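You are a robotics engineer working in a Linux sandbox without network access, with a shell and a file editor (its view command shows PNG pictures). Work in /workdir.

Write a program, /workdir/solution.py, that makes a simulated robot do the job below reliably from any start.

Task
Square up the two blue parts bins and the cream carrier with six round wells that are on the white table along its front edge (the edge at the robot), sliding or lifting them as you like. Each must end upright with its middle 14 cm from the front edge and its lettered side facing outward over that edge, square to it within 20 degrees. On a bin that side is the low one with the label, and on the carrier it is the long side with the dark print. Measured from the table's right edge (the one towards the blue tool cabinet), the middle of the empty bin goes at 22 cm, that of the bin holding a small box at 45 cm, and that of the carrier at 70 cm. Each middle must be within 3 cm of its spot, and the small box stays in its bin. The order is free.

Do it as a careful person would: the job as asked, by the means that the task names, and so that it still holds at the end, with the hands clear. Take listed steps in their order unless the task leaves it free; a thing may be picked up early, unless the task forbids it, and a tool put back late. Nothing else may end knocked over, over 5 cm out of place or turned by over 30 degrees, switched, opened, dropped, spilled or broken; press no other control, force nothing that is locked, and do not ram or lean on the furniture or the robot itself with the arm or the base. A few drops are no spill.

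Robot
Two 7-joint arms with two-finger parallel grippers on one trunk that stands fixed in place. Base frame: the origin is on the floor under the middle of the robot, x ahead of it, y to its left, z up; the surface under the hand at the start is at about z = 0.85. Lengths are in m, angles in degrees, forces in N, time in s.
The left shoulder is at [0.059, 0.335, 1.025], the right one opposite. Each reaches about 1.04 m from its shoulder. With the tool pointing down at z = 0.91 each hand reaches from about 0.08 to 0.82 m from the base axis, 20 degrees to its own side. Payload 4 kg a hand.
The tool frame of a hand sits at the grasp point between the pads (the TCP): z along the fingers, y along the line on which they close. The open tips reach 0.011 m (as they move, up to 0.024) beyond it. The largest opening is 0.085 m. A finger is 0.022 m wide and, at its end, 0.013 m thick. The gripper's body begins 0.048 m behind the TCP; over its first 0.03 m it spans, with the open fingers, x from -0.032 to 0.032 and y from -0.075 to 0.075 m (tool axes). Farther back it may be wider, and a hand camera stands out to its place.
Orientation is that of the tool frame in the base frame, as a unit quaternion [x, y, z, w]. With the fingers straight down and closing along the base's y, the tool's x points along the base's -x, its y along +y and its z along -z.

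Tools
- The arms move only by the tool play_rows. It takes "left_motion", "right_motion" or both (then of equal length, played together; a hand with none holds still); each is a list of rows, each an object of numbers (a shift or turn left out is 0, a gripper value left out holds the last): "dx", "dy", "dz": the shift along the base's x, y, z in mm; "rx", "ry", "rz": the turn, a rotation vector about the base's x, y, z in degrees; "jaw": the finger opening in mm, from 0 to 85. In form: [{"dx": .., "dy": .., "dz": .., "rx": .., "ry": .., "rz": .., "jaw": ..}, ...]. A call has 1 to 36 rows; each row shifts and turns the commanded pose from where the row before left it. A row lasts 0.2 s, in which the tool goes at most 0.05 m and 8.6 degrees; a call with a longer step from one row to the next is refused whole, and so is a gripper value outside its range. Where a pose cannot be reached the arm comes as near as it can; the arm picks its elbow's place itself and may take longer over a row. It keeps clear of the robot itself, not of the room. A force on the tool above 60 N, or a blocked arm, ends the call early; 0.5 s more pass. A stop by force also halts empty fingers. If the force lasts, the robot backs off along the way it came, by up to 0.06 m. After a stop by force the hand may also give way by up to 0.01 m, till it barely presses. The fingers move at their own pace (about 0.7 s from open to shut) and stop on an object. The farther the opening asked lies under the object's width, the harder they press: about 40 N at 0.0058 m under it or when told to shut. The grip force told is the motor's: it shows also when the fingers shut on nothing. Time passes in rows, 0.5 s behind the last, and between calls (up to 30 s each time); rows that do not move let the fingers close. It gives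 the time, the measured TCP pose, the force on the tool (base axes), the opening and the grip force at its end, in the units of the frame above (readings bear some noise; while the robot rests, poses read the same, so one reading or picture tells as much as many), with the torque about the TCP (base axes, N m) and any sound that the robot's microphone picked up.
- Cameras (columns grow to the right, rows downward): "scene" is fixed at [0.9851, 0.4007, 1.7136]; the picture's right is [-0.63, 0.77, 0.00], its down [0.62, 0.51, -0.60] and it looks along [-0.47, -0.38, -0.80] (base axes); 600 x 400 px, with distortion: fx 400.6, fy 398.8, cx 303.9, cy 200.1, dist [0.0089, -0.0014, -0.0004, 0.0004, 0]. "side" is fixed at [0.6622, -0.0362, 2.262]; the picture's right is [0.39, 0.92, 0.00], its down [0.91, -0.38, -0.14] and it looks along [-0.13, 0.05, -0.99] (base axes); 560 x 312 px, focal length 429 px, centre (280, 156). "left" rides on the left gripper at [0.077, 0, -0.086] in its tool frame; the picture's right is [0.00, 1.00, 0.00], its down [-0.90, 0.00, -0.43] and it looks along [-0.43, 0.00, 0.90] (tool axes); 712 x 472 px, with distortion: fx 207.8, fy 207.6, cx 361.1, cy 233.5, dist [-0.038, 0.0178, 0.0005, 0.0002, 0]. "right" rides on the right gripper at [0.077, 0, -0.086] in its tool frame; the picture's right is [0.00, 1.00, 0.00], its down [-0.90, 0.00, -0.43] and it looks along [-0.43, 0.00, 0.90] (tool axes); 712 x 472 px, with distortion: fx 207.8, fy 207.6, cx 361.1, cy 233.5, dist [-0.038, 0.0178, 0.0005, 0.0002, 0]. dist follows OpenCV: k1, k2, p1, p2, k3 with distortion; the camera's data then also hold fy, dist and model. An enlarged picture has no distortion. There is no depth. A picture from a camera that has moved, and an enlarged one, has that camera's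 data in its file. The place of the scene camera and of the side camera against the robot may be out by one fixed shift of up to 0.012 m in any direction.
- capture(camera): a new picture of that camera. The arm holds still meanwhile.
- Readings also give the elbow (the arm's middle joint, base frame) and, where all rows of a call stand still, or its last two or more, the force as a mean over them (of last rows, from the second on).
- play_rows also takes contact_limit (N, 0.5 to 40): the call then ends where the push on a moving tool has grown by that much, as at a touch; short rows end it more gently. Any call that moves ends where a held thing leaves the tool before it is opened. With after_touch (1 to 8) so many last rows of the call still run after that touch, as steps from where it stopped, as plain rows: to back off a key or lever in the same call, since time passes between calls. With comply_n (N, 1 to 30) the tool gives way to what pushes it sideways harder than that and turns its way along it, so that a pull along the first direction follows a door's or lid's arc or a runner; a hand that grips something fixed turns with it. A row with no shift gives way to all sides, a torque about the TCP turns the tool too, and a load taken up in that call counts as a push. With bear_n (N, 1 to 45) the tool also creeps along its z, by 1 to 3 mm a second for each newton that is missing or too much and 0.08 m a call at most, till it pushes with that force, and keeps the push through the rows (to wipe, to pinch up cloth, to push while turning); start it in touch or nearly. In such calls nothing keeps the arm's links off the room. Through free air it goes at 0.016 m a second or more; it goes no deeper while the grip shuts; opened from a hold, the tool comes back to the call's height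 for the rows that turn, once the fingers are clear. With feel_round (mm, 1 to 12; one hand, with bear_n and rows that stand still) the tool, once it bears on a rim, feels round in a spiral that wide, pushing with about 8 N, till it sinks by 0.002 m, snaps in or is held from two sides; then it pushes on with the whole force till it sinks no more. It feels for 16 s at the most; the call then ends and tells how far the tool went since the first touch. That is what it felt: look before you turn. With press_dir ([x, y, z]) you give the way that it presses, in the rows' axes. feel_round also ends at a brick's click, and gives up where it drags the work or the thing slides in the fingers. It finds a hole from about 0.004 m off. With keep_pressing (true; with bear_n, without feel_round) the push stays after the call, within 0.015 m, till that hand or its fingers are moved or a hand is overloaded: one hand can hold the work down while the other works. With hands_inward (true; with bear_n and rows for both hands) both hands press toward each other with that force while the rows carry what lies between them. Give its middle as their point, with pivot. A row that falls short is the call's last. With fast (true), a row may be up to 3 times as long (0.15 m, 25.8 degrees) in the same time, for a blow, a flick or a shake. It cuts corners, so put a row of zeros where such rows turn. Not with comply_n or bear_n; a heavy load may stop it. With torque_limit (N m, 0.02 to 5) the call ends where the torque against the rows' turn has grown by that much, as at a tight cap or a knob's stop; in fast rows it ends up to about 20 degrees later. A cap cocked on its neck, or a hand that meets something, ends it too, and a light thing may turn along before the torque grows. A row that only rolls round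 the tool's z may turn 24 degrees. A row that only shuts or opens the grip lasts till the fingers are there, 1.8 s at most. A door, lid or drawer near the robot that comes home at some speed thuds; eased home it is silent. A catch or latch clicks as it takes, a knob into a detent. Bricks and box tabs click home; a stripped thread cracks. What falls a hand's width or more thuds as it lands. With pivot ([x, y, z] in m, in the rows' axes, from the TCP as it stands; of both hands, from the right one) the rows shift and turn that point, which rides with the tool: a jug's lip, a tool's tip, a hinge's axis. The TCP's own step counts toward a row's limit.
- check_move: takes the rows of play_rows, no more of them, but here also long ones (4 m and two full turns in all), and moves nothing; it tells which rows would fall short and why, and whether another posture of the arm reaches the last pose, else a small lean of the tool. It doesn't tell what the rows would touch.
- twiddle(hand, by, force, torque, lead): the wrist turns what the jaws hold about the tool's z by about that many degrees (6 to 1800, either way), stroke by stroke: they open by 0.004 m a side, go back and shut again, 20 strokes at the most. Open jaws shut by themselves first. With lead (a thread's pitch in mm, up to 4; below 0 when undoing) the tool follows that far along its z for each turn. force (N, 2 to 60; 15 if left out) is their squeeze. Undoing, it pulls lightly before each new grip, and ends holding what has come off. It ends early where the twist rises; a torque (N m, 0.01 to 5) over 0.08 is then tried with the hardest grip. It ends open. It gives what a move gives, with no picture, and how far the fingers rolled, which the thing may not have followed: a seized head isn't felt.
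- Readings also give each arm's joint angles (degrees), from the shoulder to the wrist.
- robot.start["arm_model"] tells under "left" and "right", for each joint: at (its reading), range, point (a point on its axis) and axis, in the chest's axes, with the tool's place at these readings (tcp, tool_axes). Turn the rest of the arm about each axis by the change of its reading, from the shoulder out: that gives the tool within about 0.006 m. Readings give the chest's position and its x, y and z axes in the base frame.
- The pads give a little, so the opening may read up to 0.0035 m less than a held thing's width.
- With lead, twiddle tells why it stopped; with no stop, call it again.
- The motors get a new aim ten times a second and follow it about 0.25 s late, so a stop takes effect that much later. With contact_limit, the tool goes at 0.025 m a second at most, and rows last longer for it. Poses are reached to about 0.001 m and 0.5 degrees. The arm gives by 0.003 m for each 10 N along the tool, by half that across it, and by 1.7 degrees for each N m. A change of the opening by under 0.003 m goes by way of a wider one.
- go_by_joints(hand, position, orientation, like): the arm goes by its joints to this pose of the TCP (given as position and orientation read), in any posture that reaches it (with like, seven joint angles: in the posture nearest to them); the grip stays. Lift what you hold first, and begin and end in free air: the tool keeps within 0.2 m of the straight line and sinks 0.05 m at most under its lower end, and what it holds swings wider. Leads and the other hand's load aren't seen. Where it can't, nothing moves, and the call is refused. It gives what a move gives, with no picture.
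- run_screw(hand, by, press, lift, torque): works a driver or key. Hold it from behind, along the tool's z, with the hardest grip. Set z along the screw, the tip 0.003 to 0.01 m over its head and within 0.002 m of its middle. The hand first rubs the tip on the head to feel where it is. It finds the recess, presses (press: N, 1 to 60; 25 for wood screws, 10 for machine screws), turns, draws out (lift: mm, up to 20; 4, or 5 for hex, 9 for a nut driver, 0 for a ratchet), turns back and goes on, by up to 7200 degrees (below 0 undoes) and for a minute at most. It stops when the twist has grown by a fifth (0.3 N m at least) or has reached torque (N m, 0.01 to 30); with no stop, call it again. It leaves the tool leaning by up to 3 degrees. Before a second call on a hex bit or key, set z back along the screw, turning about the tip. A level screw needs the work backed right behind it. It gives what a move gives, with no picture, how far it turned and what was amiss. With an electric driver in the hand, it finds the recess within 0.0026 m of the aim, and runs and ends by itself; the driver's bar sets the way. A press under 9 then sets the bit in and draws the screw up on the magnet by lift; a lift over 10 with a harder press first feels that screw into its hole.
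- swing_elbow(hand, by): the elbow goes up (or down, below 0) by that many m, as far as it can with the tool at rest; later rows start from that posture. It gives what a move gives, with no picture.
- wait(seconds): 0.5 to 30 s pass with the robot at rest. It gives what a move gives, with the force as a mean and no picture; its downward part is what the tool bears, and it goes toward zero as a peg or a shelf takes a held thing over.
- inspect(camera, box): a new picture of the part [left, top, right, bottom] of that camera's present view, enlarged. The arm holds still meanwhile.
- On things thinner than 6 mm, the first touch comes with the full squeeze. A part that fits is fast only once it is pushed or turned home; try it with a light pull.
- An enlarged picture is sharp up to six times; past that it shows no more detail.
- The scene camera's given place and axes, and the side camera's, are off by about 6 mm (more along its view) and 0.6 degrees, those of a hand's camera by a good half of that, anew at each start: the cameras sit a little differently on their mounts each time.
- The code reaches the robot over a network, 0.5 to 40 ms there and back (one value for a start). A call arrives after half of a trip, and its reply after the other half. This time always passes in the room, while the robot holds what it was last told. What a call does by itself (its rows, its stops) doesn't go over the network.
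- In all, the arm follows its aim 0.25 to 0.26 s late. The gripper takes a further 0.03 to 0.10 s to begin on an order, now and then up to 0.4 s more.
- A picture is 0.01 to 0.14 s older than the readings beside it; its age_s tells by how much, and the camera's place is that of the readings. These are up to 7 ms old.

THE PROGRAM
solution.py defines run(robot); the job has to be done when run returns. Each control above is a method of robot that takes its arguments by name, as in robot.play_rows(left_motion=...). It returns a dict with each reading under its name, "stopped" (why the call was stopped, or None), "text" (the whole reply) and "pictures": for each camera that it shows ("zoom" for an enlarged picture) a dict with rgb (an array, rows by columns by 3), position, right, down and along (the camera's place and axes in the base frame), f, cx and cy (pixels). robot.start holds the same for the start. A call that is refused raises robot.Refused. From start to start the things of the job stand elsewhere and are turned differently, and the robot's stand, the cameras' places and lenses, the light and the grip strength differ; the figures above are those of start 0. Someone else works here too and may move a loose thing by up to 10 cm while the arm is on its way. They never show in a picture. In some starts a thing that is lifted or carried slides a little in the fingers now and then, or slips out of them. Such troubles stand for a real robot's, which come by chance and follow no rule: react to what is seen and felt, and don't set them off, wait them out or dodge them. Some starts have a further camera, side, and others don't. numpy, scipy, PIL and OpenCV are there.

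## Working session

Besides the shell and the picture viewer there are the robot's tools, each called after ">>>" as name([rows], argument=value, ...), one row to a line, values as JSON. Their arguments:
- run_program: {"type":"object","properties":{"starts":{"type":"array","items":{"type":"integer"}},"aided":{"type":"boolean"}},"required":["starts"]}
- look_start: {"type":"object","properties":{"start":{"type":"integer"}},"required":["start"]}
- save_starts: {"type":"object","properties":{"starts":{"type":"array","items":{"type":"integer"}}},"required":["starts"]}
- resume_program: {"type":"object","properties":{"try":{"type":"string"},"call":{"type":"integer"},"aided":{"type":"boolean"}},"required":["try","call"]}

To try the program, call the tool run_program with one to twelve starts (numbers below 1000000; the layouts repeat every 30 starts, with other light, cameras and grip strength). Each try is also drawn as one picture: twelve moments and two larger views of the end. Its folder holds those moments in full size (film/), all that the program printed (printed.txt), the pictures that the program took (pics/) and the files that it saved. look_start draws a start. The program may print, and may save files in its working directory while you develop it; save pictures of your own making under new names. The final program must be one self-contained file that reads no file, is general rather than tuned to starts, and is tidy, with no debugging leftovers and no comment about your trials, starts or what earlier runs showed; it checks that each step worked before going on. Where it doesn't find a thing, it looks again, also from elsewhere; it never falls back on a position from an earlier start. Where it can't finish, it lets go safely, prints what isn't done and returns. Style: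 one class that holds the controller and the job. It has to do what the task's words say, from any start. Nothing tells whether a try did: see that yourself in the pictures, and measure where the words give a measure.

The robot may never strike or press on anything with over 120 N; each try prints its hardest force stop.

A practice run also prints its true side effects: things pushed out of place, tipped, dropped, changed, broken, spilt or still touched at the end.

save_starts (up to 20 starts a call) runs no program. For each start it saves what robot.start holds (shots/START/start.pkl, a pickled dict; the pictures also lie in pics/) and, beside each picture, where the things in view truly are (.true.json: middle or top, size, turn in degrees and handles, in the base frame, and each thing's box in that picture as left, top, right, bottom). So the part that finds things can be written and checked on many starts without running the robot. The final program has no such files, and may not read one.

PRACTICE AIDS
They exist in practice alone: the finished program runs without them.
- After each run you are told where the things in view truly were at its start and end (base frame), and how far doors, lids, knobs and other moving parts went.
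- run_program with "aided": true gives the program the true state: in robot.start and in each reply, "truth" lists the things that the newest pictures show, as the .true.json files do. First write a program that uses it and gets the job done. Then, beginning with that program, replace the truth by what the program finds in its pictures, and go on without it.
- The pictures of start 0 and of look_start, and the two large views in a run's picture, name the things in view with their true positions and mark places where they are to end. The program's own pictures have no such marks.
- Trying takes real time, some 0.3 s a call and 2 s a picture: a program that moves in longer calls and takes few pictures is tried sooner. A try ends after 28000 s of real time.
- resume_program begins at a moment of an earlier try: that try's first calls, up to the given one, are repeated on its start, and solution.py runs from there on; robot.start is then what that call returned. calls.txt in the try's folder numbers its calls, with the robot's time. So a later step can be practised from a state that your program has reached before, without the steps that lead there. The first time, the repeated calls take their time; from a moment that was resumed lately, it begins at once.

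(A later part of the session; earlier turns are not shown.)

```bash
cd /workdir; cat dev/main.py
```

```text
"""Squares up two parts bins and a cylinder carrier along the table's front edge.

The hand cameras find the table's corner and the three things. One thing at a time
is pinched, carried just above the table round whatever is in the way, and set down.
After every move everything is looked at afresh, until all three are seen in place.

A thing's pose is (x, y, yaw) in the base frame. In its own frame the lettered side
faces -x, and z counts from the table. A hand's pose is (x, y, z, yaw, pitch, roll),
with all angles zero when it points straight down with its camera on the robot's side.
Lengths are in metres, angles in degrees.
"""
import itertools
from types import SimpleNamespace

import cv2
import numpy as np
from scipy import ndimage
from scipy.spatial.transform import Rotation

# The job.
TABLE_Z = 0.85
EMPTY_BIN, FULL_BIN, CARRIER = "empty bin", "bin with the box", "carrier"
FROM_FRONT = 0.14
FROM_RIGHT = {FULL_BIN: 0.45, EMPTY_BIN: 0.22, CARRIER: 0.70}
AIMED_FOR = (0.010, 5.0)        # distance and angle at which a thing is left alone
GOOD_ENOUGH = (0.022, 14.0)     # the task's limits, less what the cameras may be off
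MAX_ROUNDS = 18

# The things. A grip is (x, y, direction of closing, cost).
BIN_PROFILE = [(0.071, 0.0), (0.071, 0.098), (-0.036, 0.098),
               (-0.079, 0.045), (-0.079, 0.018), (-0.056, 0.0)]
BIN_FACES = [np.array([(x, side, z) for x, z in BIN_PROFILE]) for side in (-0.0685, 0.0685)] + [
    np.array([(x0, -half, z0), (x0, half, z0), (x1, half, z1), (x1, -half, z1)])
    for half, x0, z0, x1, z1 in [
        (0.0685, 0.071, 0.0, 0.071, 0.098),     # back wall
        (0.0685, 0.071, 0.0, -0.056, 0.0),      # floor
        (0.0685, -0.056, 0.0, -0.077, 0.018),   # bevel under the front
        (0.0685, -0.077, 0.018, -0.077, 0.045),  # low front wall
        (0.058, 0.071, 0.097, 0.079, 0.097),    # hanging lip, top
        (0.058, 0.079, 0.097, 0.079, 0.085)]]   # hanging lip, back
BIN_LABEL = np.array([(-0.077, -0.052, 0.018), (-0.077, 0.052, 0.018),
                      (-0.077, 0.052, 0.044), (-0.077, -0.052, 0.044)])
BOX_TOP = 0.085
CARRIER_TOP = 0.03
WELL_RADIUS = 0.025
WELLS = np.array([(x, y, CARRIER_TOP) for x in (-0.0355, 0.0355) for y in (-0.0705, 0.0, 0.0705)])
BIN_SHAPE = SimpleNamespace(
    half=(0.079, 0.070), grip_z=0.088, opening=0.028, held=(0.001, 0.015), min_fit=0.6,
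    grips=[(x, y, 90, 4 * abs(x - 0.005))
           for x in (-0.015, 0.005, 0.025, 0.045) for y in (-0.0665, 0.0665)]
    + [(0.0735, y, 0, 0.4 + 4 * abs(y)) for y in (-0.025, 0.0, 0.025)])
CARRIER_SHAPE = SimpleNamespace(
    half=(0.070, 0.105), grip_z=0.034, opening=0.056, held=(0.018, 0.042), min_fit=0.5,
    grips=[(0.0, 0.0, 0, 0.0)]
    + [(x, y, 90, 1.0) for x in (-0.0355, 0.0355) for y in (-0.035, 0.035)])

# The robot. Hand poses are those of the left hand; the right one's are mirrored.
HANDS = {"left": 1, "right": -1}
DOWN = Rotation.from_quat([0, 1, 0, 0])
SHOULDER = (0.059, 0.335, 1.025)
ARM_LENGTH, HAND_LENGTH = 0.735, 0.31
USUAL_POSTURE = (-10, 15, -30, 67, 8, 100, 150)
YAW_RANGE = (10, 325)
FULLY_OPEN = 0.085
FINGER = (0.022, 0.014)         # width and thickness
TIP_ROW = 250                   # of a hand camera's picture: the gripper lies below it
PARKED = (0.36, 0.42, 1.15)
VIEWPOINTS = [(0.45, 0.23, 1.18, 10, 0, 0), (0.57, 0.21, 1.18, 10, -22, 0),
              (0.43, 0.33, 1.20, 25, 0, 0), (0.60, 0.33, 1.14, 15, -15, 0),
              (0.42, 0.16, 1.15, 10, 0, 0), (0.56, 0.16, 1.13, 10, -25, 0)]
HOVER_Z = 1.01
LIFT = 0.016
FREE_PACE, CARRY_PACE, GENTLE_PACE = (0.04, 8.0), (0.012, 4.5), (0.005, 2.0)    # per row
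TOUCH = 7.0                     # newtons

# The map of the table.
CELL = 0.005
MAP = np.stack(np.meshgrid(np.arange(0.1, 1.1, CELL), np.arange(-0.7, 0.8, CELL), [0.0],
                           indexing="ij"), axis=-1)[:, :, 0]
ROOMY, TIGHT = 0.035, 0.012     # clearance that is wanted, and the least that will do


class TableSquarer:
    """Looks at the table, plans and moves until the three things stand in their places."""

    def __init__(self, robot):
        self.robot = robot
        self.readings = robot.start
        self.mount_error = {}       # each hand camera's offset from its told place
        self.table = None           # pose of the table's front right corner
        self.things = {}
        self.clutter = None         # map of everything else that stands on the table
        self.carrier_yaw = None     # known once its print has been read
        self.moves = dict.fromkeys(FROM_RIGHT, 0)
        self.failed_grips = []
        self.in_hand = None

    # ---------------------------------------------------------------- the job

    def run(self):
        try:
            self.take_usual_posture()
            self.survey()
            for _ in range(MAX_ROUNDS):
                if not self.unfinished():
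                    break
                self.do_next_step()
                self.survey()
            self.park(*HANDS)
        except self.robot.Refused as refusal:
            print("The robot refused a move:", refusal)
            self.let_go()
        self.report()

    def unfinished(self):
        """The things still to be seen to. The first moves of each aim for a close fit."""
        return [name for name in FROM_RIGHT
                if not self.is_in_place(name, AIMED_FOR if self.moves[name] < 3 else GOOD_ENOUGH)]

    def is_in_place(self, name, limits):
        if name not in self.things or (name == CARRIER and self.carrier_yaw is None):
            return False
        return self.is_near(self.things[name].pose, self.goal(name), limits)

    def goal(self, name):
        return self.compose(self.table, (FROM_FRONT, FROM_RIGHT[name], 0))

    def do_next_step(self):
        """Reads the carrier's print if that is still due, else moves the easiest thing."""
        if CARRIER in self.things and self.carrier_yaw is None and self.read_print():
            return
        things = [self.things[name] for name in self.unfinished() if name in self.things]
        for destinations in (self.own_spot, self.spare_spots):
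            routes = [self.plan_route(thing, goal)
                      for thing in things for goal in destinations(thing)]
            for route in sorted(filter(None, routes), key=lambda route: route.cost):
                grip = self.choose_grip(route)
                if grip:
                    self.relocate(route, grip)
                    return

    def relocate(self, route, grip):
        """Picks a thing up and takes it along its route, giving up where a check fails."""
        thing, hand, shape = route.thing, grip.hand, route.thing.shape
        hover = self.backed_off(self.hand_on(thing.pose, grip))
        if not (self.move({hand: hover}, jaw=shape.opening) and self.look_closely(thing, hand)):
            return
        self.in_hand = grip
        if self.pinch(thing, grip):
            self.moves[thing.name] += 1
            self.carry(route, grip)
        else:
            self.failed_grips.append(grip.key)
        self.let_go()

    def pinch(self, thing, grip):
        """Lowers the fingers round the wall, shuts them and checks what they hold."""
        hand, target = grip.hand, self.hand_on(thing.pose, grip)
        if not (self.move({hand: self.backed_off(target)})
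                and self.move({hand: target}, pace=CARRY_PACE, contact_limit=TOUCH)):
            print(f"The fingers could not get round the {thing.name}.")
            return False
        self.set_jaw(hand, 0.0)
        if not self.is_holding(grip):
            print(f"The fingers missed the {thing.name}.")
            return False
        return self.look_closely(thing, hand)

    def carry(self, route, grip):
        """Lifts the pinched thing off the table and carries it to the end of its route."""
        thing, hand = route.thing, grip.hand
        start = self.hand_pose(hand)
        hold = self.relative(thing.pose, start[[0, 1, 3]])
        stops = [thing.pose, *route.stops[1:]]
        stops[0][2] = stops[1][2] + self.wrap(stops[0][2] - route.stops[0][2]) + (
            route.stops[0][2] - stops[1][2])
        hold[2] = start[3] - stops[0][2]
        legs = [[start + (0, 0, LIFT / 2, 0, 0, 0), start + (0, 0, LIFT, 0, 0, 0)]]
        for here, there in zip(stops, stops[1:]):
            swing = np.radians(abs(there[2] - here[2])) * np.hypot(*hold[:2])
            count = np.ceil(max((np.hypot(*(there - here)[:2]) + swing) / CARRY_PACE[0],
                                abs(there[2] - here[2]) / CARRY_PACE[1]))
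            legs.append([np.r_[x, y, start[2] + LIFT, yaw, start[4:]] for x, y, yaw in
                         self.compose(np.linspace(here, there, int(count) + 1)[1:], hold)])
        for leg in filter(None, legs):
            if not (self.play({hand: leg}) and self.is_holding(grip)):
                print(f"The {thing.name} slipped or met something on the way.")
                break
        if thing.name == CARRIER and self.carrier_yaw is not None:
            self.carrier_yaw = self.hand_pose(hand)[3] - hold[2]

    def let_go(self):
        """Sets down what is held, opens the fingers and draws them out upward."""
        grip, self.in_hand = self.in_hand, None
        if grip is None:
            return
        hand, pose = grip.hand, self.hand_pose(grip.hand)
        if self.is_holding(grip) and pose[2] > grip.z + 0.002:
            self.move({hand: np.r_[pose[:2], grip.z - 0.002, pose[3:]]},
                      pace=GENTLE_PACE, contact_limit=TOUCH)
        self.set_jaw(hand, grip.shape.opening)
        self.move({hand: self.backed_off(self.hand_pose(hand))}, pace=CARRY_PACE)

    def is_holding(self, grip):
        least, most = grip.shape.held
        return least <= self.readings[grip.hand + "_finger_gap"] <= most

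    def report(self):
        for name in FROM_RIGHT:
            if name not in self.things:
                print(f"Not done: the {name} was not found.")
                continue
            ahead, across, yaw = self.relative(self.table, self.things[name].pose)
            verdict = "Done" if self.is_in_place(name, GOOD_ENOUGH) else "Not done"
            print(f"{verdict}: the {name} is {100 * ahead:.1f} cm from the front edge and "
                  f"{100 * across:.1f} cm from the right edge, turned {self.wrap(yaw):.1f} deg.")

    # --------------------------------------------------------------- planning

    def own_spot(self, thing):
        unread = thing.name == CARRIER and self.carrier_yaw is None
        return [] if unread else [self.goal(thing.name)]

    def spare_spots(self, thing):
        """A free place, within easy reach and off the others' spots, to put a thing for now."""
        room = self.clearance_map(thing, [(self.goal(name), self.shape_of(name))
                                          for name in FROM_RIGHT if name != thing.name])
        spots = self.compose(self.table, np.array(list(itertools.product(
            np.arange(0.13, 0.4, 0.02), np.arange(0.13, 1.0, 0.02), [0.0]))))
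        spots[:, 2] = thing.pose[2]
        shift = np.linalg.norm((spots - thing.pose)[:, :2], axis=1)
        free = self.clearance(room, spots, self.outline(thing.shape)) > TIGHT
        order = np.argsort(shift + spots[:, 0])
        return list(spots[order][(free & (shift > 0.05))[order]][:1])

    def plan_route(self, thing, goal):
        """The best way to the goal by one stop, turning before, at or after it; or None."""
        start, outline = thing.pose, self.outline(thing.shape)
        turn = self.wrap(goal[2] - start[2])
        goal = np.r_[goal[:2], start[2] + turn]
        low, high = np.minimum(start, goal) - 0.15, np.maximum(start, goal) + 0.15
        vias = np.array(list(itertools.product(*map(np.arange, low[:2], high[:2], (0.025, 0.025)))))
        on_table = self.relative(self.table, np.c_[vias, np.zeros(len(vias))])[:, :2].min(axis=1)
        vias = [start[:2], (start + goal)[:2] / 2, goal[:2], *vias[on_table > 0.11]]
        stops = np.array([[start, (*via, start[2] + a * turn), (*via, start[2] + b * turn), goal]
                          for via in vias
                          for a, b in itertools.combinations_with_replacement((0, 0.5, 1), 2)])
        poses = np.linspace(stops[:, :-1], stops[:, 1:], 18, axis=2).reshape(len(stops), -1, 3)
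        room = self.clearance_map(thing)
        gaps = self.clearance(room, poses, outline)
        steps = np.linalg.norm(np.diff(poses, axis=1) * (1, 1, 0.002), axis=2)
        lack = np.maximum(1 - gaps / ROOMY, 0)
        costs = (steps * (1 + 8 * lack[:, 1:])).sum(axis=1) + 2 * lack.max(axis=1)
        best = np.argmin(costs)
        if gaps[best].min() < min(TIGHT, gaps[best, 0] - CELL / 2) or gaps[best, -1] < TIGHT:
            return None
        return SimpleNamespace(thing=thing, stops=stops[best], poses=poses[best], room=room,
                               cost=costs[best])

    def choose_grip(self, route):
        """The best grip with which an arm can follow the whole route; or None."""
        for grip in sorted(self.grips(route), key=lambda grip: grip.cost)[:12]:
            self.park(*(hand for hand in HANDS if hand != grip.hand))
            path = [self.hand_on(pose, grip) for pose in route.poses[::-3][::-1]]
            first = self.hand_on(route.stops[0], grip)
            if self.can_follow(grip.hand, [self.backed_off(first), first, *path,
                                           self.backed_off(path[-1])]):
                return grip
        return None

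    def grips(self, route):
        """Yields each way to pinch the thing that leaves room for fingers, wrist and arm."""
        thing, shape, ends = route.thing, route.thing.shape, route.stops[[0, -1]]
        for x, y, closing, cost in shape.grips:
            hold = (x, y, closing - 90)
            fingers, shut = (self.place(hold, self.finger_outline(gap)) - (0, 0, TABLE_Z)
                             for gap in (shape.opening, shape.held[0]))
            gap = min(self.clearance(route.room, ends, fingers).min(),
                      self.clearance(route.room, route.poses, shut).min(),
                      np.linalg.norm(fingers[:, None, :2] - thing.content, axis=2).min(initial=1))
            if gap < 0.002:
                continue
            for hand, half_turns, pitch in itertools.product(HANDS, range(-5, 6), (0, -18, 18)):
                grip = SimpleNamespace(
                    hand=hand, shape=shape, hold=(x, y, closing - 90 + 180 * half_turns),
                    z=TABLE_Z + shape.grip_z, pitch=pitch, key=(thing.name, x, y))
                poses = [self.backed_off(self.hand_on(pose, grip)) for pose in ends]
                yaws = [HANDS[hand] * pose[3] for pose in poses]
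                spare_turn = min(min(yaws) - YAW_RANGE[0], YAW_RANGE[1] - max(yaws))
                if spare_turn < 0:
                    continue
                stretch = max(self.stretch(hand, pose) for pose in poses)
                if stretch < 0.99:
< truncated lines 295-524 >
...r index in (0, 1):
            poses[index], fits[index] = self.fit_bin(views, poses[index], [poses[1 - index]],
                                                     turns=range(0, 360, 90))
        bins = [SimpleNamespace(shape=BIN_SHAPE, pose=pose, fit=fit)
                for pose, fit in zip(poses, fits) if fit >= BIN_SHAPE.min_fit]
        for found in bins:
            found.filling, found.content = self.bin_content(views, found.pose)
        bins.sort(key=lambda found: found.filling)
        for found in bins:
            found.name = FULL_BIN if found is bins[-1] and found.filling > 0.05 else EMPTY_BIN
        return [] if len(bins) == 2 and bins[0].name == bins[1].name else bins

    def fit_bin(self, views, guess, others, turns=(0,)):
        """The pose near the guess at which a bin covers the most blue, and how well it fits."""
        images = [self.unexplained_blue(view, others) for view in views]
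        weights = [np.nan_to_num(image) for image in images]

        def covered(pose):
            total = 0.0
            for view, weight in zip(views, weights):
                window, mask = self.silhouette(view, pose, BIN_FACES, label=True)
                total += weight[window][mask].sum()
            return total

        pose = max((self.climb(covered, np.add(guess, (0, 0, turn)), (0.01, 0.01, 10), 2)
                    for turn in turns), key=covered)
        pose = self.climb(covered, pose, (0.004, 0.004, 3), 4)
        inner, outer = [], []
        for view, image in zip(views, images):
            window, mask = self.silhouette(view, pose, BIN_FACES, label=True)
            for band, region in ((inner, mask), (outer, ~mask)):
                rim = (ndimage.binary_erosion(region, iterations=1, border_value=1)
                       & ~ndimage.binary_erosion(region, iterations=4, border_value=1))
                band.extend(image[window][rim])
        fit = (self.known_mean(np.array(inner), 100) - self.known_mean(np.array(outer), 100)) / 2
        return pose, float(np.nan_to_num(fit))

    def unexplained_blue(self, view, bin_poses):
        """A view's blueness, from -1 to 1; unknown where these bins stand."""
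        blue = view.blue.copy()
        for pose in bin_poses:
            window, mask = self.silhouette(view, pose, BIN_FACES)
            blue[window][ndimage.binary_dilation(mask, iterations=2)] = np.nan
        return blue

    def bin_content(self, views, pose):
        """How much of a bin's opening is not blue, and where, in the bin's own frame."""
        cells = np.array(list(itertools.product(np.arange(-0.054, 0.061, 0.003),
                                                np.arange(-0.06, 0.061, 0.003), [BOX_TOP])))
        votes = []
        for view in views:
            window, mask = self.silhouette(view, pose, BIN_FACES, label=True)
            pale = np.full_like(view.blue, np.nan)
            pale[window] = np.where(ndimage.binary_erosion(mask, iterations=2),
                                    (1 - view.blue[window]) / 2, np.nan)
            votes.append(self.sample(view, pale, self.place(pose, cells)))
        pale = np.nan_to_num(self.known_mean(np.array(votes)))
        return pale.mean(), cells[pale > 0.7, :2]

    def find_carrier(self, views):
        """The carrier, if it shows: six dark wells in a cream top."""
        radius = CELL * np.hypot(*np.mgrid[-8:9, -8:9])
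        disc, ring = (shape / shape.sum() for shape in (
            radius < 0.6 * WELL_RADIUS, abs(radius - WELL_RADIUS - 0.006) < 0.003))
        votes, top = [], MAP + (0, 0, TABLE_Z + CARRIER_TOP)
        for view in views:
            grey, cream = self.sample(view, view.grey, top), self.sample(view, view.cream, top)
            depth = ndimage.convolve(grey, ring) - ndimage.convolve(grey, disc)
            votes.append(np.clip(depth / 0.5, 0, 1)
                         * np.clip((ndimage.convolve(cream, ring) - 0.03) / 0.06, 0, 1))
        wells = np.nan_to_num(self.known_mean(np.array(votes))) * self.table_cells()
        yaws = np.arange(0, 180, 4)
        scores = np.array([
            sum(np.roll(wells, -np.rint(offset[:2] / CELL).astype(int), axis=(0, 1))
                for offset in self.place((0, 0, yaw), WELLS)) for yaw in yaws])
        turn, row, column = np.unravel_index(np.argmax(scores), scores.shape)
        pose, fit = self.fit_carrier(views, (*MAP[row, column, :2], yaws[turn]))
        if fit < CARRIER_SHAPE.min_fit:
            return []
        if self.carrier_yaw is not None and abs(self.wrap(pose[2] - self.carrier_yaw)) > 90:
            pose[2] -= 180
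        return [SimpleNamespace(name=CARRIER, shape=CARRIER_SHAPE, pose=pose, fit=fit,
                                content=np.zeros((0, 2)))]

    def fit_carrier(self, views, guess):
        """The pose near the guess at which the wells' rims are sharpest, and how well it fits."""
        angles = np.radians(np.arange(0, 360, 15))
        spokes = np.c_[np.cos(angles), np.sin(angles), 0 * angles]

        def contrast(pose, width):
            top, well = (self.place(pose, (WELLS[:, None] + radius * spokes).reshape(-1, 3))
                         for radius in (WELL_RADIUS + width, WELL_RADIUS - width))
            return np.array([self.sample(view, view.grey, top) - self.sample(view, view.grey, well)
                             for view in views])

        pose = np.array(guess, float)
        for width in (0.007, 0.002):
            pose = self.climb(lambda pose: np.nansum(np.clip(contrast(pose, width), -0.4, 0.4)),
                              pose, (width, width, 400 * width), 4)
        fit = self.known_mean(np.clip(contrast(pose, 0.005) / 0.25, -1, 1).ravel(), 30)
        return pose, float(np.nan_to_num(fit))

    def find_clutter(self, views):
        """The cells of the table where the views see something other than it and the things."""
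        votes = []
        for view in views:
            foreign = ((view.grey < np.log(0.5)) | (view.redness > 0.25)).astype(float)
            foreign[np.isnan(view.grey)] = foreign[TIP_ROW:] = np.nan
            for thing in self.things.values():
                faces = BIN_FACES if thing.shape is BIN_SHAPE else [np.concatenate(
                    [self.outline(thing.shape) + (0, 0, z) for z in (0, CARRIER_TOP)])]
                window, mask = self.silhouette(view, thing.pose, faces)
                foreign[window][ndimage.binary_dilation(mask, iterations=4)] = np.nan
            votes.append(self.sample(view, foreign, MAP + (0, 0, TABLE_Z + 0.005)))
        taken = (np.nan_to_num(self.known_mean(np.array(votes))) > 0.6) & self.table_cells()
        return ndimage.binary_opening(ndimage.binary_closing(taken), np.ones((5, 5)))

    def table_cells(self):
        return self.relative(self.table, MAP)[..., :2].min(axis=-1) > 0

    def silhouette(self, view, pose, faces, label=False):
        """A window of the picture, and the mask in it that a thing's faces cover."""
        pixels = self.project(view, self.place(pose, np.concatenate(faces)))
        size = np.array(view.grey.shape[::-1])
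        low = np.clip(pixels.min(axis=0) - 8, 0, size - 1).astype(int)
        high = np.clip(pixels.max(axis=0) + 8, low + 1, size).astype(int)
        mask = np.zeros((high - low)[::-1], np.uint8)
        for face in np.split(pixels, np.cumsum([len(face) for face in faces])[:-1]):
            cv2.fillConvexPoly(mask, cv2.convexHull(np.int32(16 * (face - low))), 1, shift=4)
        if label and self.relative(pose, view.position)[0] < BIN_LABEL[0, 0]:
            face = self.project(view, self.place(pose, BIN_LABEL))
            cv2.fillConvexPoly(mask, np.int32(16 * (face - low)), 0, shift=4)
        return np.s_[low[1]:high[1], low[0]:high[0]], mask.astype(bool)

    @staticmethod
    def project(view, points):
        seen = (points - view.position) @ view.axes.T
        return view.centre + view.focal * seen[..., :2] / np.maximum(seen[..., 2:], 0.005)

    def sample(self, view, image, points):
        """An image's values where it shows these points; NaN outside of it."""
        pixels = self.project(view, points)
        return ndimage.map_coordinates(image, [pixels[..., 1], pixels[..., 0]], order=1, cval=np.nan)

    # ----------------------------------------------------------------- moving

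    def take_usual_posture(self):
        """Brings an arm that starts in an odd posture into the one that the plans assume."""
        for hand in HANDS:
            if abs(np.subtract(self.readings[hand + "_joint angles"], USUAL_POSTURE)).max() < 80:
                continue
            self.park(*HANDS)
            target = self.mirrored((*PARKED, 20, 0, 0), hand)
            try:
                self.readings = self.robot.go_by_joints(
                    hand=hand, position=target[:3].tolist(),
                    orientation=self.orientation(target).as_quat().tolist(),
                    like=list(USUAL_POSTURE))
            except self.robot.Refused:
                print(f"The {hand} arm keeps the posture that it has.")

    def park(self, *hands):
        """Moves these hands up and out to their own sides."""
        targets = {}
        for hand in hands:
            pose = self.hand_pose(hand)
            target = self.mirrored((*PARKED, max(HANDS[hand] * pose[3], 20), 0, 0), hand)
            if np.linalg.norm((target - pose)[:3]) > 0.02:
                targets[hand] = target
        if targets:
            self.move(targets)

    def move(self, targets, pace=FREE_PACE, jaw=None, **guards):
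        """Takes the hands straight to these poses. True if they got there undisturbed."""
        for _ in range(2):
            count = max(self.steps(self.hand_pose(hand), target, pace)
                        for hand, target in targets.items())
            if not self.play({hand: np.linspace(self.hand_pose(hand), target, count + 1)[1:]
                              for hand, target in targets.items()}, jaw, **guards):
                return False
            if all(self.steps(self.hand_pose(hand), target, (0.005, 2.0)) == 1
                   for hand, target in targets.items()):
                return True
        return False

    def play(self, paths, jaw=None, **guards):
        """Takes the hands through these poses, one to a row. False if a call was stopped."""
        motions = {hand + "_motion": self.rows(hand, [*path, path[-1]], jaw)
                   for hand, path in paths.items()}
        for first in range(0, max(map(len, motions.values())), 36):
            self.readings = self.robot.play_rows(
                **{name: rows[first:first + 36] for name, rows in motions.items()}, **guards)
            if self.readings["stopped"]:
                return False
        return True

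    def set_jaw(self, hand, opening):
        self.readings = self.robot.play_rows(**{hand + "_motion": [{"jaw": 1000 * opening}, {}]})

    def can_follow(self, hand, path):
        """Whether the arm reaches all these poses, one after the other, from where it is."""
        start = self.hand_pose(hand)
        approach = np.linspace(start, path[0], self.steps(start, path[0], (0.2, 45)) + 1)[1:]
        reply = self.robot.check_move(**{hand + "_motion": self.rows(hand, [*approach, *path[1:]])})
        return "fall short" not in reply["text"]

    def rows(self, hand, path, jaw=None):
        poses, rows = [self.hand_pose(hand), *path], []
        for here, there in zip(poses, poses[1:]):
            turn = (self.orientation(there) * self.orientation(here).inv()).as_rotvec(degrees=True)
            row = dict(zip(("dx", "dy", "dz", "rx", "ry", "rz"),
                           np.r_[1000 * (there - here)[:3], turn].tolist()))
            rows.append(row if jaw is None else {**row, "jaw": 1000 * jaw})
        return rows

    def hand_pose(self, hand):
        """A hand's measured pose; its yaw counts whole turns as the last joint does."""
        turn = Rotation.from_quat(self.readings[hand + "_orientation"]) * DOWN.inv()
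        yaw, pitch, roll = turn.as_euler("ZYX", degrees=True)
        by_joint = HANDS[hand] * (160 - self.readings[hand + "_joint angles"][6])
        return np.r_[self.readings[hand + "_position"], by_joint + self.wrap(yaw - by_joint),
                     pitch, roll]

    @staticmethod
    def orientation(pose):
        return Rotation.from_euler("ZYX", pose[3:], degrees=True) * DOWN

    @staticmethod
    def mirrored(pose, hand):
        return np.multiply(pose, (1, HANDS[hand], 1, HANDS[hand], 1, 1))

    @staticmethod
    def steps(here, there, pace):
        """How many rows the way between two hand poses takes at this pace."""
        way = np.subtract(there, here)
        return int(np.ceil(max(np.linalg.norm(way[:3]) / pace[0],
                               np.linalg.norm(way[3:]) / pace[1], 1)))

    # ------------------------------------------------------------- arithmetic

    @staticmethod
    def wrap(angle):
        return (angle + 180) % 360 - 180

    def is_near(self, pose, other, limits):
        return (np.hypot(*(pose - other)[:2]) <= limits[0]
                and abs(self.wrap(pose[2] - other[2])) <= limits[1])

    @staticmethod
    def compose(frame, pose):
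        """Poses given in a frame, in the base frame."""
        (x, y, yaw), (u, v, turn) = (np.moveaxis(np.asarray(part, float), -1, 0)
                                     for part in (frame, pose))
        cos, sin = np.cos(np.radians(yaw)), np.sin(np.radians(yaw))
        return np.stack([x + cos * u - sin * v, y + sin * u + cos * v, yaw + turn], axis=-1)

    def relative(self, frame, pose):
        """Poses given in the base frame, in another frame."""
        return self.compose((0, 0, -frame[2]), np.subtract(pose, (frame[0], frame[1], 0)))

    def place(self, poses, points):
        """A thing's own points in the base frame, for each of these poses."""
        placed = self.compose(np.asarray(poses)[..., None, :], points)
        placed[..., 2] = TABLE_Z + points[:, 2]
        return placed

    @staticmethod
    def known_mean(values, least=1):
        """The mean over the first axis of what is not NaN; NaN where too little is known."""
        count = np.isfinite(values).sum(axis=0)
        return np.where(count >= least, np.nansum(values, axis=0) / np.maximum(count, 1), np.nan)

    @staticmethod
    def climb(score, start, steps, halvings):
        """Climbs to a nearby peak of a score, axis by axis, in ever smaller steps."""
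        best, moves = np.array(start, float), np.vstack([np.diag(steps), -np.diag(steps)])
        height = score(best)
        for scale in 0.5 ** np.arange(halvings):
            for _ in range(30):
                before = height
                for move in scale * moves:
                    trial = score(best + move)
                    if trial > height:
                        best, height = best + move, trial
                if height == before:
                    break
        return best


def run(robot):
    TableSquarer(robot).run()
```

```bash
cd /workdir; cat solution.py; cat dev/off.py; ls runs dev
```

```text
import numpy as np, pickle
from scipy.spatial.transform import Rotation as R
DOWN=R.from_quat([0,1,0,0])
def run(robot):
    st={'r':robot.start}
    def ori(a): return R.from_euler('ZYX',a,degrees=True)*DOWN
    def pose(h):
        r=st['r']; return np.r_[r[h+'_position'],(R.from_quat(r[h+'_orientation'])*DOWN.inv()).as_euler('ZYX',degrees=True)]
    def move(**t):
        a={h:pose(h) for h in t}
        n=max(int(max(1,np.ceil(np.linalg.norm(np.array(t[h][:3])-a[h][:3])/.04),np.ceil(np.linalg.norm(np.array(t[h][3:])-a[h][3:])/7.5))) for h in t)
        rows={}
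        for h in t:
            P=np.linspace(a[h],t[h],n+1)
            rows[h+'_motion']=[dict(zip(['dx','dy','dz','rx','ry','rz'],map(float,np.r_[(q[:3]-p[:3])*1000,np.degrees((ori(q[3:])*ori(p[3:]).inv()).as_rotvec())]))) for p,q in zip(P,P[1:])]+[{}]
        st['r']=robot.play_rows(**rows)
        for h in t: print(h,st['r']['stopped'],np.round(pose(h)-t[h],3),st['r'][h+'_joint angles'])
    log=[]
    def cap(h):
        r=robot.capture(camera=h); log.append((h,r,st['r']))
    move(right=[.45,-.22,1.18,-10,0,0],left=[.45,.25,1.18,10,0,0]); cap('right'); cap('left')
    move(right=[.57,-.16,1.18,-10,-22,0],left=[.57,.25,1.18,10,-22,0]); cap('right'); cap('left')
    pickle.dump((robot.start['truth'],log),open('log.pkl','wb'))
    print('.')
import sys,pickle,glob,time,numpy as np,cv2
sys.path.insert(0,'dev')
import main as M
class Fake:
    Refused=Exception
    def capture(s,camera): return s.reply
def truth_of(T):
    o={}
    for t in T:
        if 'centre' not in t: continue
        n={0.14:M.FULL_BIN,0.138:M.EMPTY_BIN}.get(t['size'][0]) if 'parts bin' in t['name'] else M.CARRIER if 'carrier' in t['name'] else None
        if n: o[n]=np.array([*t['centre'][:2],t['yaw']+90])
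    return o
def load(f):
    T,log=pickle.load(open(f,'rb'))
    rb=Fake(); rb.start=log[0][2]; c=M.TableSquarer(rb); views=[]
    for h,r,st in log:
        rb.reply=r; c.readings=st; views.append(c.look(h))
    return c,views,truth_of(T)
if __name__=='__main__':
  ims=[]
  for f in sorted(glob.glob(sys.argv[1])):
    c,views,T=load(f); t0=time.time(); ok=c.understand(views)
    corner=T[M.FULL_BIN][:2]-[0.274,0.375]
    print(f.split('/')[1],ok,'%.1fs'%(time.time()-t0),'mount',*[np.round(c.mount_error[h]*1000,1) for h in M.HANDS],'table',np.round((c.table-[*corner,0])*[1000,1000,1],1))
    print('    ',*[f"{n[:5]} {np.round(np.r_[(t.pose-T[n])[:2]*1000,c.wrap(t.pose[2]-T[n][2])],1)} fit {t.fit:.2f} fill {getattr(t,'filling',0):.2f} {len(t.content)} |" for n,t in c.things.items()])
    im=np.dstack([c.clutter*255,c.table_cells()*60,(c.clearance_map(None)<0)*255]).astype(np.uint8); ims.append(im)
  while len(ims)%4: ims.append(ims[0]*0)
  cv2.imwrite('dev/m.png',np.vstack([np.hstack(ims[i:i+4]) for i in range(0,len(ims),4)]))
dev:
err9l.npy
err9r.npy
geo.py
list.py
m.png
m1.png
m2.py
main.py
mont.py
off.py

runs:
003_start0
004_start0
004_start9
005_start9
006_start0
006_start1
006_start10
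006_start11
006_start12
006_start2
006_start3
006_start4
006_start5
006_start6
006_start7
006_start8
```

```bash
cd /workdir; sed -n 290,530p dev/main.py
```

```text
                if spare_turn < 0:
                    continue
                stretch = max(self.stretch(hand, pose) for pose in poses)
                if stretch < 0.99:
                    grip.cost = (cost + max(1 - gap / 0.02, 0) + 0.7 * (pitch != 0)
                                 + 0.3 * stretch + 6 * max(stretch - 0.93, 0)
                                 + 0.2 * max(1 - spare_turn / 30, 0) + min(yaws) / 3000
                                 + 0.2 * self.failed_grips.count(grip.key))
                    yield grip

    def hand_on(self, pose, grip):
        """The pose of the hand that holds a thing at this pose."""
        x, y, yaw = self.compose(pose, grip.hold)
        return np.array([x, y, grip.z, yaw, grip.pitch, 0.0])

    def backed_off(self, pose):
        """A hand's pose drawn back along its fingers to the height at which it hovers."""
        along = self.orientation(pose).apply((0, 0, 1))
        return np.r_[pose[:3] + along * (HOVER_Z - pose[2]) / along[2], pose[3:]]

    def stretch(self, hand, pose):
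        """How much of the arm's length a pose takes up."""
        wrist = pose[:3] - self.orientation(pose).apply((0, 0, HAND_LENGTH))
        return np.linalg.norm(wrist - np.multiply(SHOULDER, (1, HANDS[hand], 1))) / ARM_LENGTH

    def clearance_map(self, thing, reserved=()):
        """Each cell's distance from everything but this thing; below zero inside of it."""
        taken = self.clutter.copy()
        others = [(other.pose, other.shape) for other in self.things.values() if other is not thing]
        for pose, shape in [*others, *reserved]:
            taken |= (abs(self.relative(pose, MAP)[..., :2]) < shape.half).all(axis=-1)
        outside, inside = map(ndimage.distance_transform_edt, (~taken, taken))
        return CELL * np.where(taken, 0.5 - inside, outside - 0.5)

    def clearance(self, room, poses, points):
        """The least clearance of a thing's points, at each of these poses."""
        cells = np.rint((self.place(poses, points)[..., :2] - MAP[0, 0, :2]) / CELL).astype(int)
        cells = np.clip(cells, 0, np.array(room.shape) - 1)
        return room[cells[..., 0], cells[..., 1]].min(axis=-1)

    @staticmethod
    def shape_of(name):
        return CARRIER_SHAPE if name == CARRIER else BIN_SHAPE

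    @staticmethod
    def outline(shape):
        grid = np.array(list(itertools.product(np.linspace(-1, 1, 9), repeat=2)))
        rim = grid[abs(grid).max(axis=1) == 1]
        return np.c_[rim * shape.half, np.zeros(len(rim))]

    @staticmethod
    def finger_outline(gap):
        return np.array([(x * FINGER[0] / 2, side * (gap / 2 + depth), 0) for x in (-1, 0, 1)
                         for side in (-1, 1) for depth in (0, FINGER[1])])

    # ---------------------------------------------------------------- looking

    def survey(self):
        """Finds the table, the things and the clutter; tries further viewpoints if need be."""
        views = []
        for number, viewpoint in enumerate(VIEWPOINTS):
            self.move({hand: self.mirrored(viewpoint, hand) for hand in HANDS}, jaw=FULLY_OPEN)
            views = views[-2:] + [self.look(hand) for hand in HANDS]
            if number > 0 and self.understand(views):
                return

    def understand(self, views):
        """Takes the state of the table from these views. True if nothing is missing."""
        for hand in HANDS.keys() - self.mount_error.keys():
            self.calibrate(hand, [view for view in views if view.hand == hand])
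        if self.table is None:
            self.table = self.find_table(views)
        if self.table is None:
            return False
        self.things = {thing.name: thing
                       for thing in self.find_bins(views) + self.find_carrier(views)}
        self.clutter = self.find_clutter(views)
        return len(self.things) == len(FROM_RIGHT)

    def look_closely(self, thing, hand):
        """Refines a thing's pose from close by. False if it is not where it was thought to be."""
        views = [self.look(hand)]
        if thing.name == CARRIER:
            pose, fit = self.fit_carrier(views, thing.pose)
        else:
            pose, fit = self.fit_bin(views, thing.pose, [
                other.pose for other in self.things.values()
                if other.shape is BIN_SHAPE and other is not thing])
        if fit < thing.shape.min_fit or not self.is_near(pose, thing.pose, (0.012, 7.0)):
            print(f"The {thing.name} is not where it was seen; looking again.")
            return False
        thing.pose = pose
        return True

    def read_print(self):
        """Looks at the carrier's nearer long side to learn which way its print faces."""
        carrier = self.things[CARRIER]
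        if self.relative(carrier.pose, (0, 0, 0))[0] > 0:
            carrier.pose[2] += 180
        x, y, yaw = self.compose(carrier.pose, (-0.135, 0, 0))
        hand = "left" if y > 0 else "right"
        yaw = HANDS[hand] * np.clip((HANDS[hand] * yaw + 15) % 360 - 15, *YAW_RANGE)
        viewpoint = np.array([x, y, HOVER_Z + 0.03, yaw, -15, 0])
        self.park(*(other for other in HANDS if other != hand))
        if not self.can_follow(hand, [viewpoint]):
            return False
        if self.move({hand: viewpoint}) and self.look_closely(carrier, hand):
            ink = self.ink_on_front(carrier.pose, hand)
            if np.isfinite(ink):
                self.carrier_yaw = carrier.pose[2] + (0 if ink > 0.04 else 180)
        return True

    def ink_on_front(self, pose, hand):
        """How much more fine dark print the middle of the carrier's front has than its ends."""
        across, up = np.arange(-0.09, 0.09, 0.0005), np.arange(0.008, 0.026, 0.0005)
        face = self.place(pose, np.array([(-CARRIER_SHAPE.half[0], y, z)
                                          for z in up for y in across]))
        view = self.last_view
        pixels, size = self.project(view, face), view.grey.shape[::-1]
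        box = np.r_[np.clip(pixels.min(axis=0) - 15, 0, size),
                    np.clip(pixels.max(axis=0) + 15, 0, size)]
        picture = self.robot.inspect(camera=hand, box=[int(edge) for edge in box])["pictures"]["zoom"]
        strip = self.sample(self.camera(picture, hand), np.log(picture["rgb"].mean(axis=2) + 1),
                            face).reshape(len(up), -1)
        if np.isnan(strip).any():
            return np.nan
        strokes = ndimage.black_tophat(strip, size=(1, 25))
        by_row = (strokes[:, abs(across) < 0.035].mean(axis=1)
                  - strokes[:, abs(across) > 0.05].mean(axis=1))
        return ndimage.uniform_filter1d(by_row, 8).max()

    def look(self, hand):
        """A hand camera's picture, freed of distortion and colour cast, with what it shows."""
        picture = self.robot.capture(camera=hand)["pictures"][hand]
        view = self.last_view = self.camera(picture, hand)
        lens = np.array([[view.focal[0], 0, view.centre[0]],
                         [0, view.focal[1], view.centre[1]], [0, 0, 1]])
        rgba = np.dstack([picture["rgb"], np.ones(picture["rgb"].shape[:2])]).astype(np.float32)
        rgba = cv2.undistort(rgba, lens, np.array(picture.get("dist", np.zeros(5)), float))
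        upper = rgba[:TIP_ROW - 50, 180:-180, :3].reshape(-1, 3)
        level = upper.mean(axis=1)
        bright = (level >= np.percentile(level, 70)) & (level <= np.percentile(level, 95))
        red, green, blue = np.moveaxis(rgba[..., :3] / np.median(upper[bright], axis=0), 2, 0) + 0.01
        view.raw = np.log((red + green + blue) / 3)
        blueness = np.clip((1 - np.maximum(red, green) / blue - 0.24) / 0.08, -1, 1)
        gripper = (view.raw < np.log(0.3)) & (blueness < 0)
        gripper[:TIP_ROW] = False
        hidden = ndimage.binary_dilation(gripper, iterations=4) | (rgba[..., 3] < 0.99)
        view.grey, view.blue, view.cream, view.redness = (
            np.where(hidden, np.nan, image).astype(np.float32) for image in
            (view.raw, blueness, np.log(green / blue), np.log(red / green)))
        return view

    def camera(self, picture, hand):
        pose = self.hand_pose(hand)
        view = SimpleNamespace(
            hand=hand, tcp=pose[:3], tool=self.orientation(pose),
            axes=np.array([picture["right"], picture["down"], picture["along"]]),
            focal=np.array([picture["f"], picture.get("fy", picture["f"])]),
            centre=np.array([picture["cx"], picture["cy"]]))
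        view.position = picture["position"] + self.mount_error.get(hand, np.zeros(3)) @ view.axes
        return view

    def calibrate(self, hand, views):
        """Finds where a hand's camera truly sits, from where it sees the open finger tips."""
        along, half, tip, inner = np.linspace(0, 1, 12)[:, None], 0.011, 0.011, FULLY_OPEN / 2
        edges = [((half, inner + 0.001, tip), (half, inner + 0.010, tip), (0, 0, 1)),
                 ((half - 0.002, inner, tip), (-half + 0.004, inner, tip), (0, 0, 1)),
                 ((-half, inner, tip - 0.006), (-half, inner, tip - 0.030), (0, -1, 0))]
        points, outward = (np.concatenate(part) for part in zip(*[
            ((start + along * np.subtract(end, start)) * (1, side, 1),
             np.tile(np.multiply(normal, (1, side, 1)), (len(along), 1)))
            for start, end, normal in edges for side in (-1, 1)]))

        def sharpness(errors, width):
            total = 0
            for view in views:
                shift = view.tcp - (np.asarray(errors) @ view.axes)[..., None, :]
                outside, inside = (
                    self.sample(view, np.exp(view.raw), shift + view.tool.apply(points + step))
                    for step in (width * outward, -width * outward))
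                total = total + np.clip(outside - inside, -0.3, 0.5).mean(axis=-1)
            return total

        trials = np.array(list(itertools.product(*[np.arange(-limit, limit, 0.001)
                                                   for limit in (0.012, 0.012, 0.018)])))
        error = trials[np.argmax(sharpness(trials, 0.002))]
        error = self.climb(lambda error: sharpness(error, 0.0009), error, (0.001,) * 3, 4)
        self.mount_error[hand] = error
        for view in views:
            view.position = view.position + error @ view.axes

    def find_table(self, views):
        """The pose of the table's front right corner; None if its edges don't show."""
        def support(corners, axis, along, depths):
            points = np.zeros((len(depths), len(along), 3))
            points[..., axis], points[..., 1 - axis] = np.array(depths)[:, None], along
            votes = []
            for view in views:
                inside, outside = (
                    self.sample(view, view.grey, self.place(corners, (points * np.where(
                        np.arange(3) == axis, sign, 1)).reshape(-1, 3))
                    ).reshape(-1, len(depths), len(along)) for sign in (1, -1))
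                drop = np.clip(inside.min(axis=1) - outside.max(axis=1), 0, 0.6)
                votes.append(drop * (inside.min(axis=1) > np.log(0.55)))
            return self.known_mean(self.known_mean(np.array(votes)).T, least=len(along) // 3)

        def search(corners, axis, along):
            votes = np.nan_to_num(support(np.array(corners), axis, along, (0.006, 0.016, 0.03)))
            return np.array(corners[np.argmax(votes)]), votes.max()

        middle, front = search([(x, 0, yaw) for x in np.arange(0.15, 0.55, 0.004)
                                for yaw in range(-12, 13)], 0, np.arange(-0.3, 0.4, 0.02))
        side_points = np.arange(0.02, 0.4, 0.01)
        corner, right = search([self.compose(middle, (0, y, 0))
                                for y in np.arange(-0.7, -0.1, 0.003)], 1, side_points)
        if min(front, right) < 0.12:
            return None
        return self.climb(lambda corner: np.nansum(
            [support(corner, 0, np.arange(0.02, 0.8, 0.01), (0.002,)),
             support(corner, 1, side_points, (0.002,))]), corner, (0.003, 0.003, 0.4), 4)

    def find_bins(self, views):
        """The bins that show, named by whether the small box is in them."""
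        poses = []
        for _ in range(2):
            blue = self.known_mean(np.array([
                self.sample(view, self.unexplained_blue(view, poses), MAP + (0, 0, TABLE_Z + z))
                for view in views for z in (0.01, 0.05, 0.09)]))
            blue = ndimage.uniform_filter(np.where(self.table_cells(), np.nan_to_num(blue), -1), 22)
            x, y, _ = MAP[np.unravel_index(np.argmax(blue), blue.shape)]
            poses.append(self.fit_bin(views, (x, y, 0), poses, turns=range(0, 360, 45))[0])
        fits = [0, 0]
        for index in (0, 1):
            poses[index], fits[index] = self.fit_bin(views, poses[index], [poses[1 - index]],
                                                     turns=range(0, 360, 90))
        bins = [SimpleNamespace(shape=BIN_SHAPE, pose=pose, fit=fit)
                for pose, fit in zip(poses, fits) if fit >= BIN_SHAPE.min_fit]
        for found in bins:
            found.filling, found.content = self.bin_content(views, found.pose)
        bins.sort(key=lambda found: found.filling)
```

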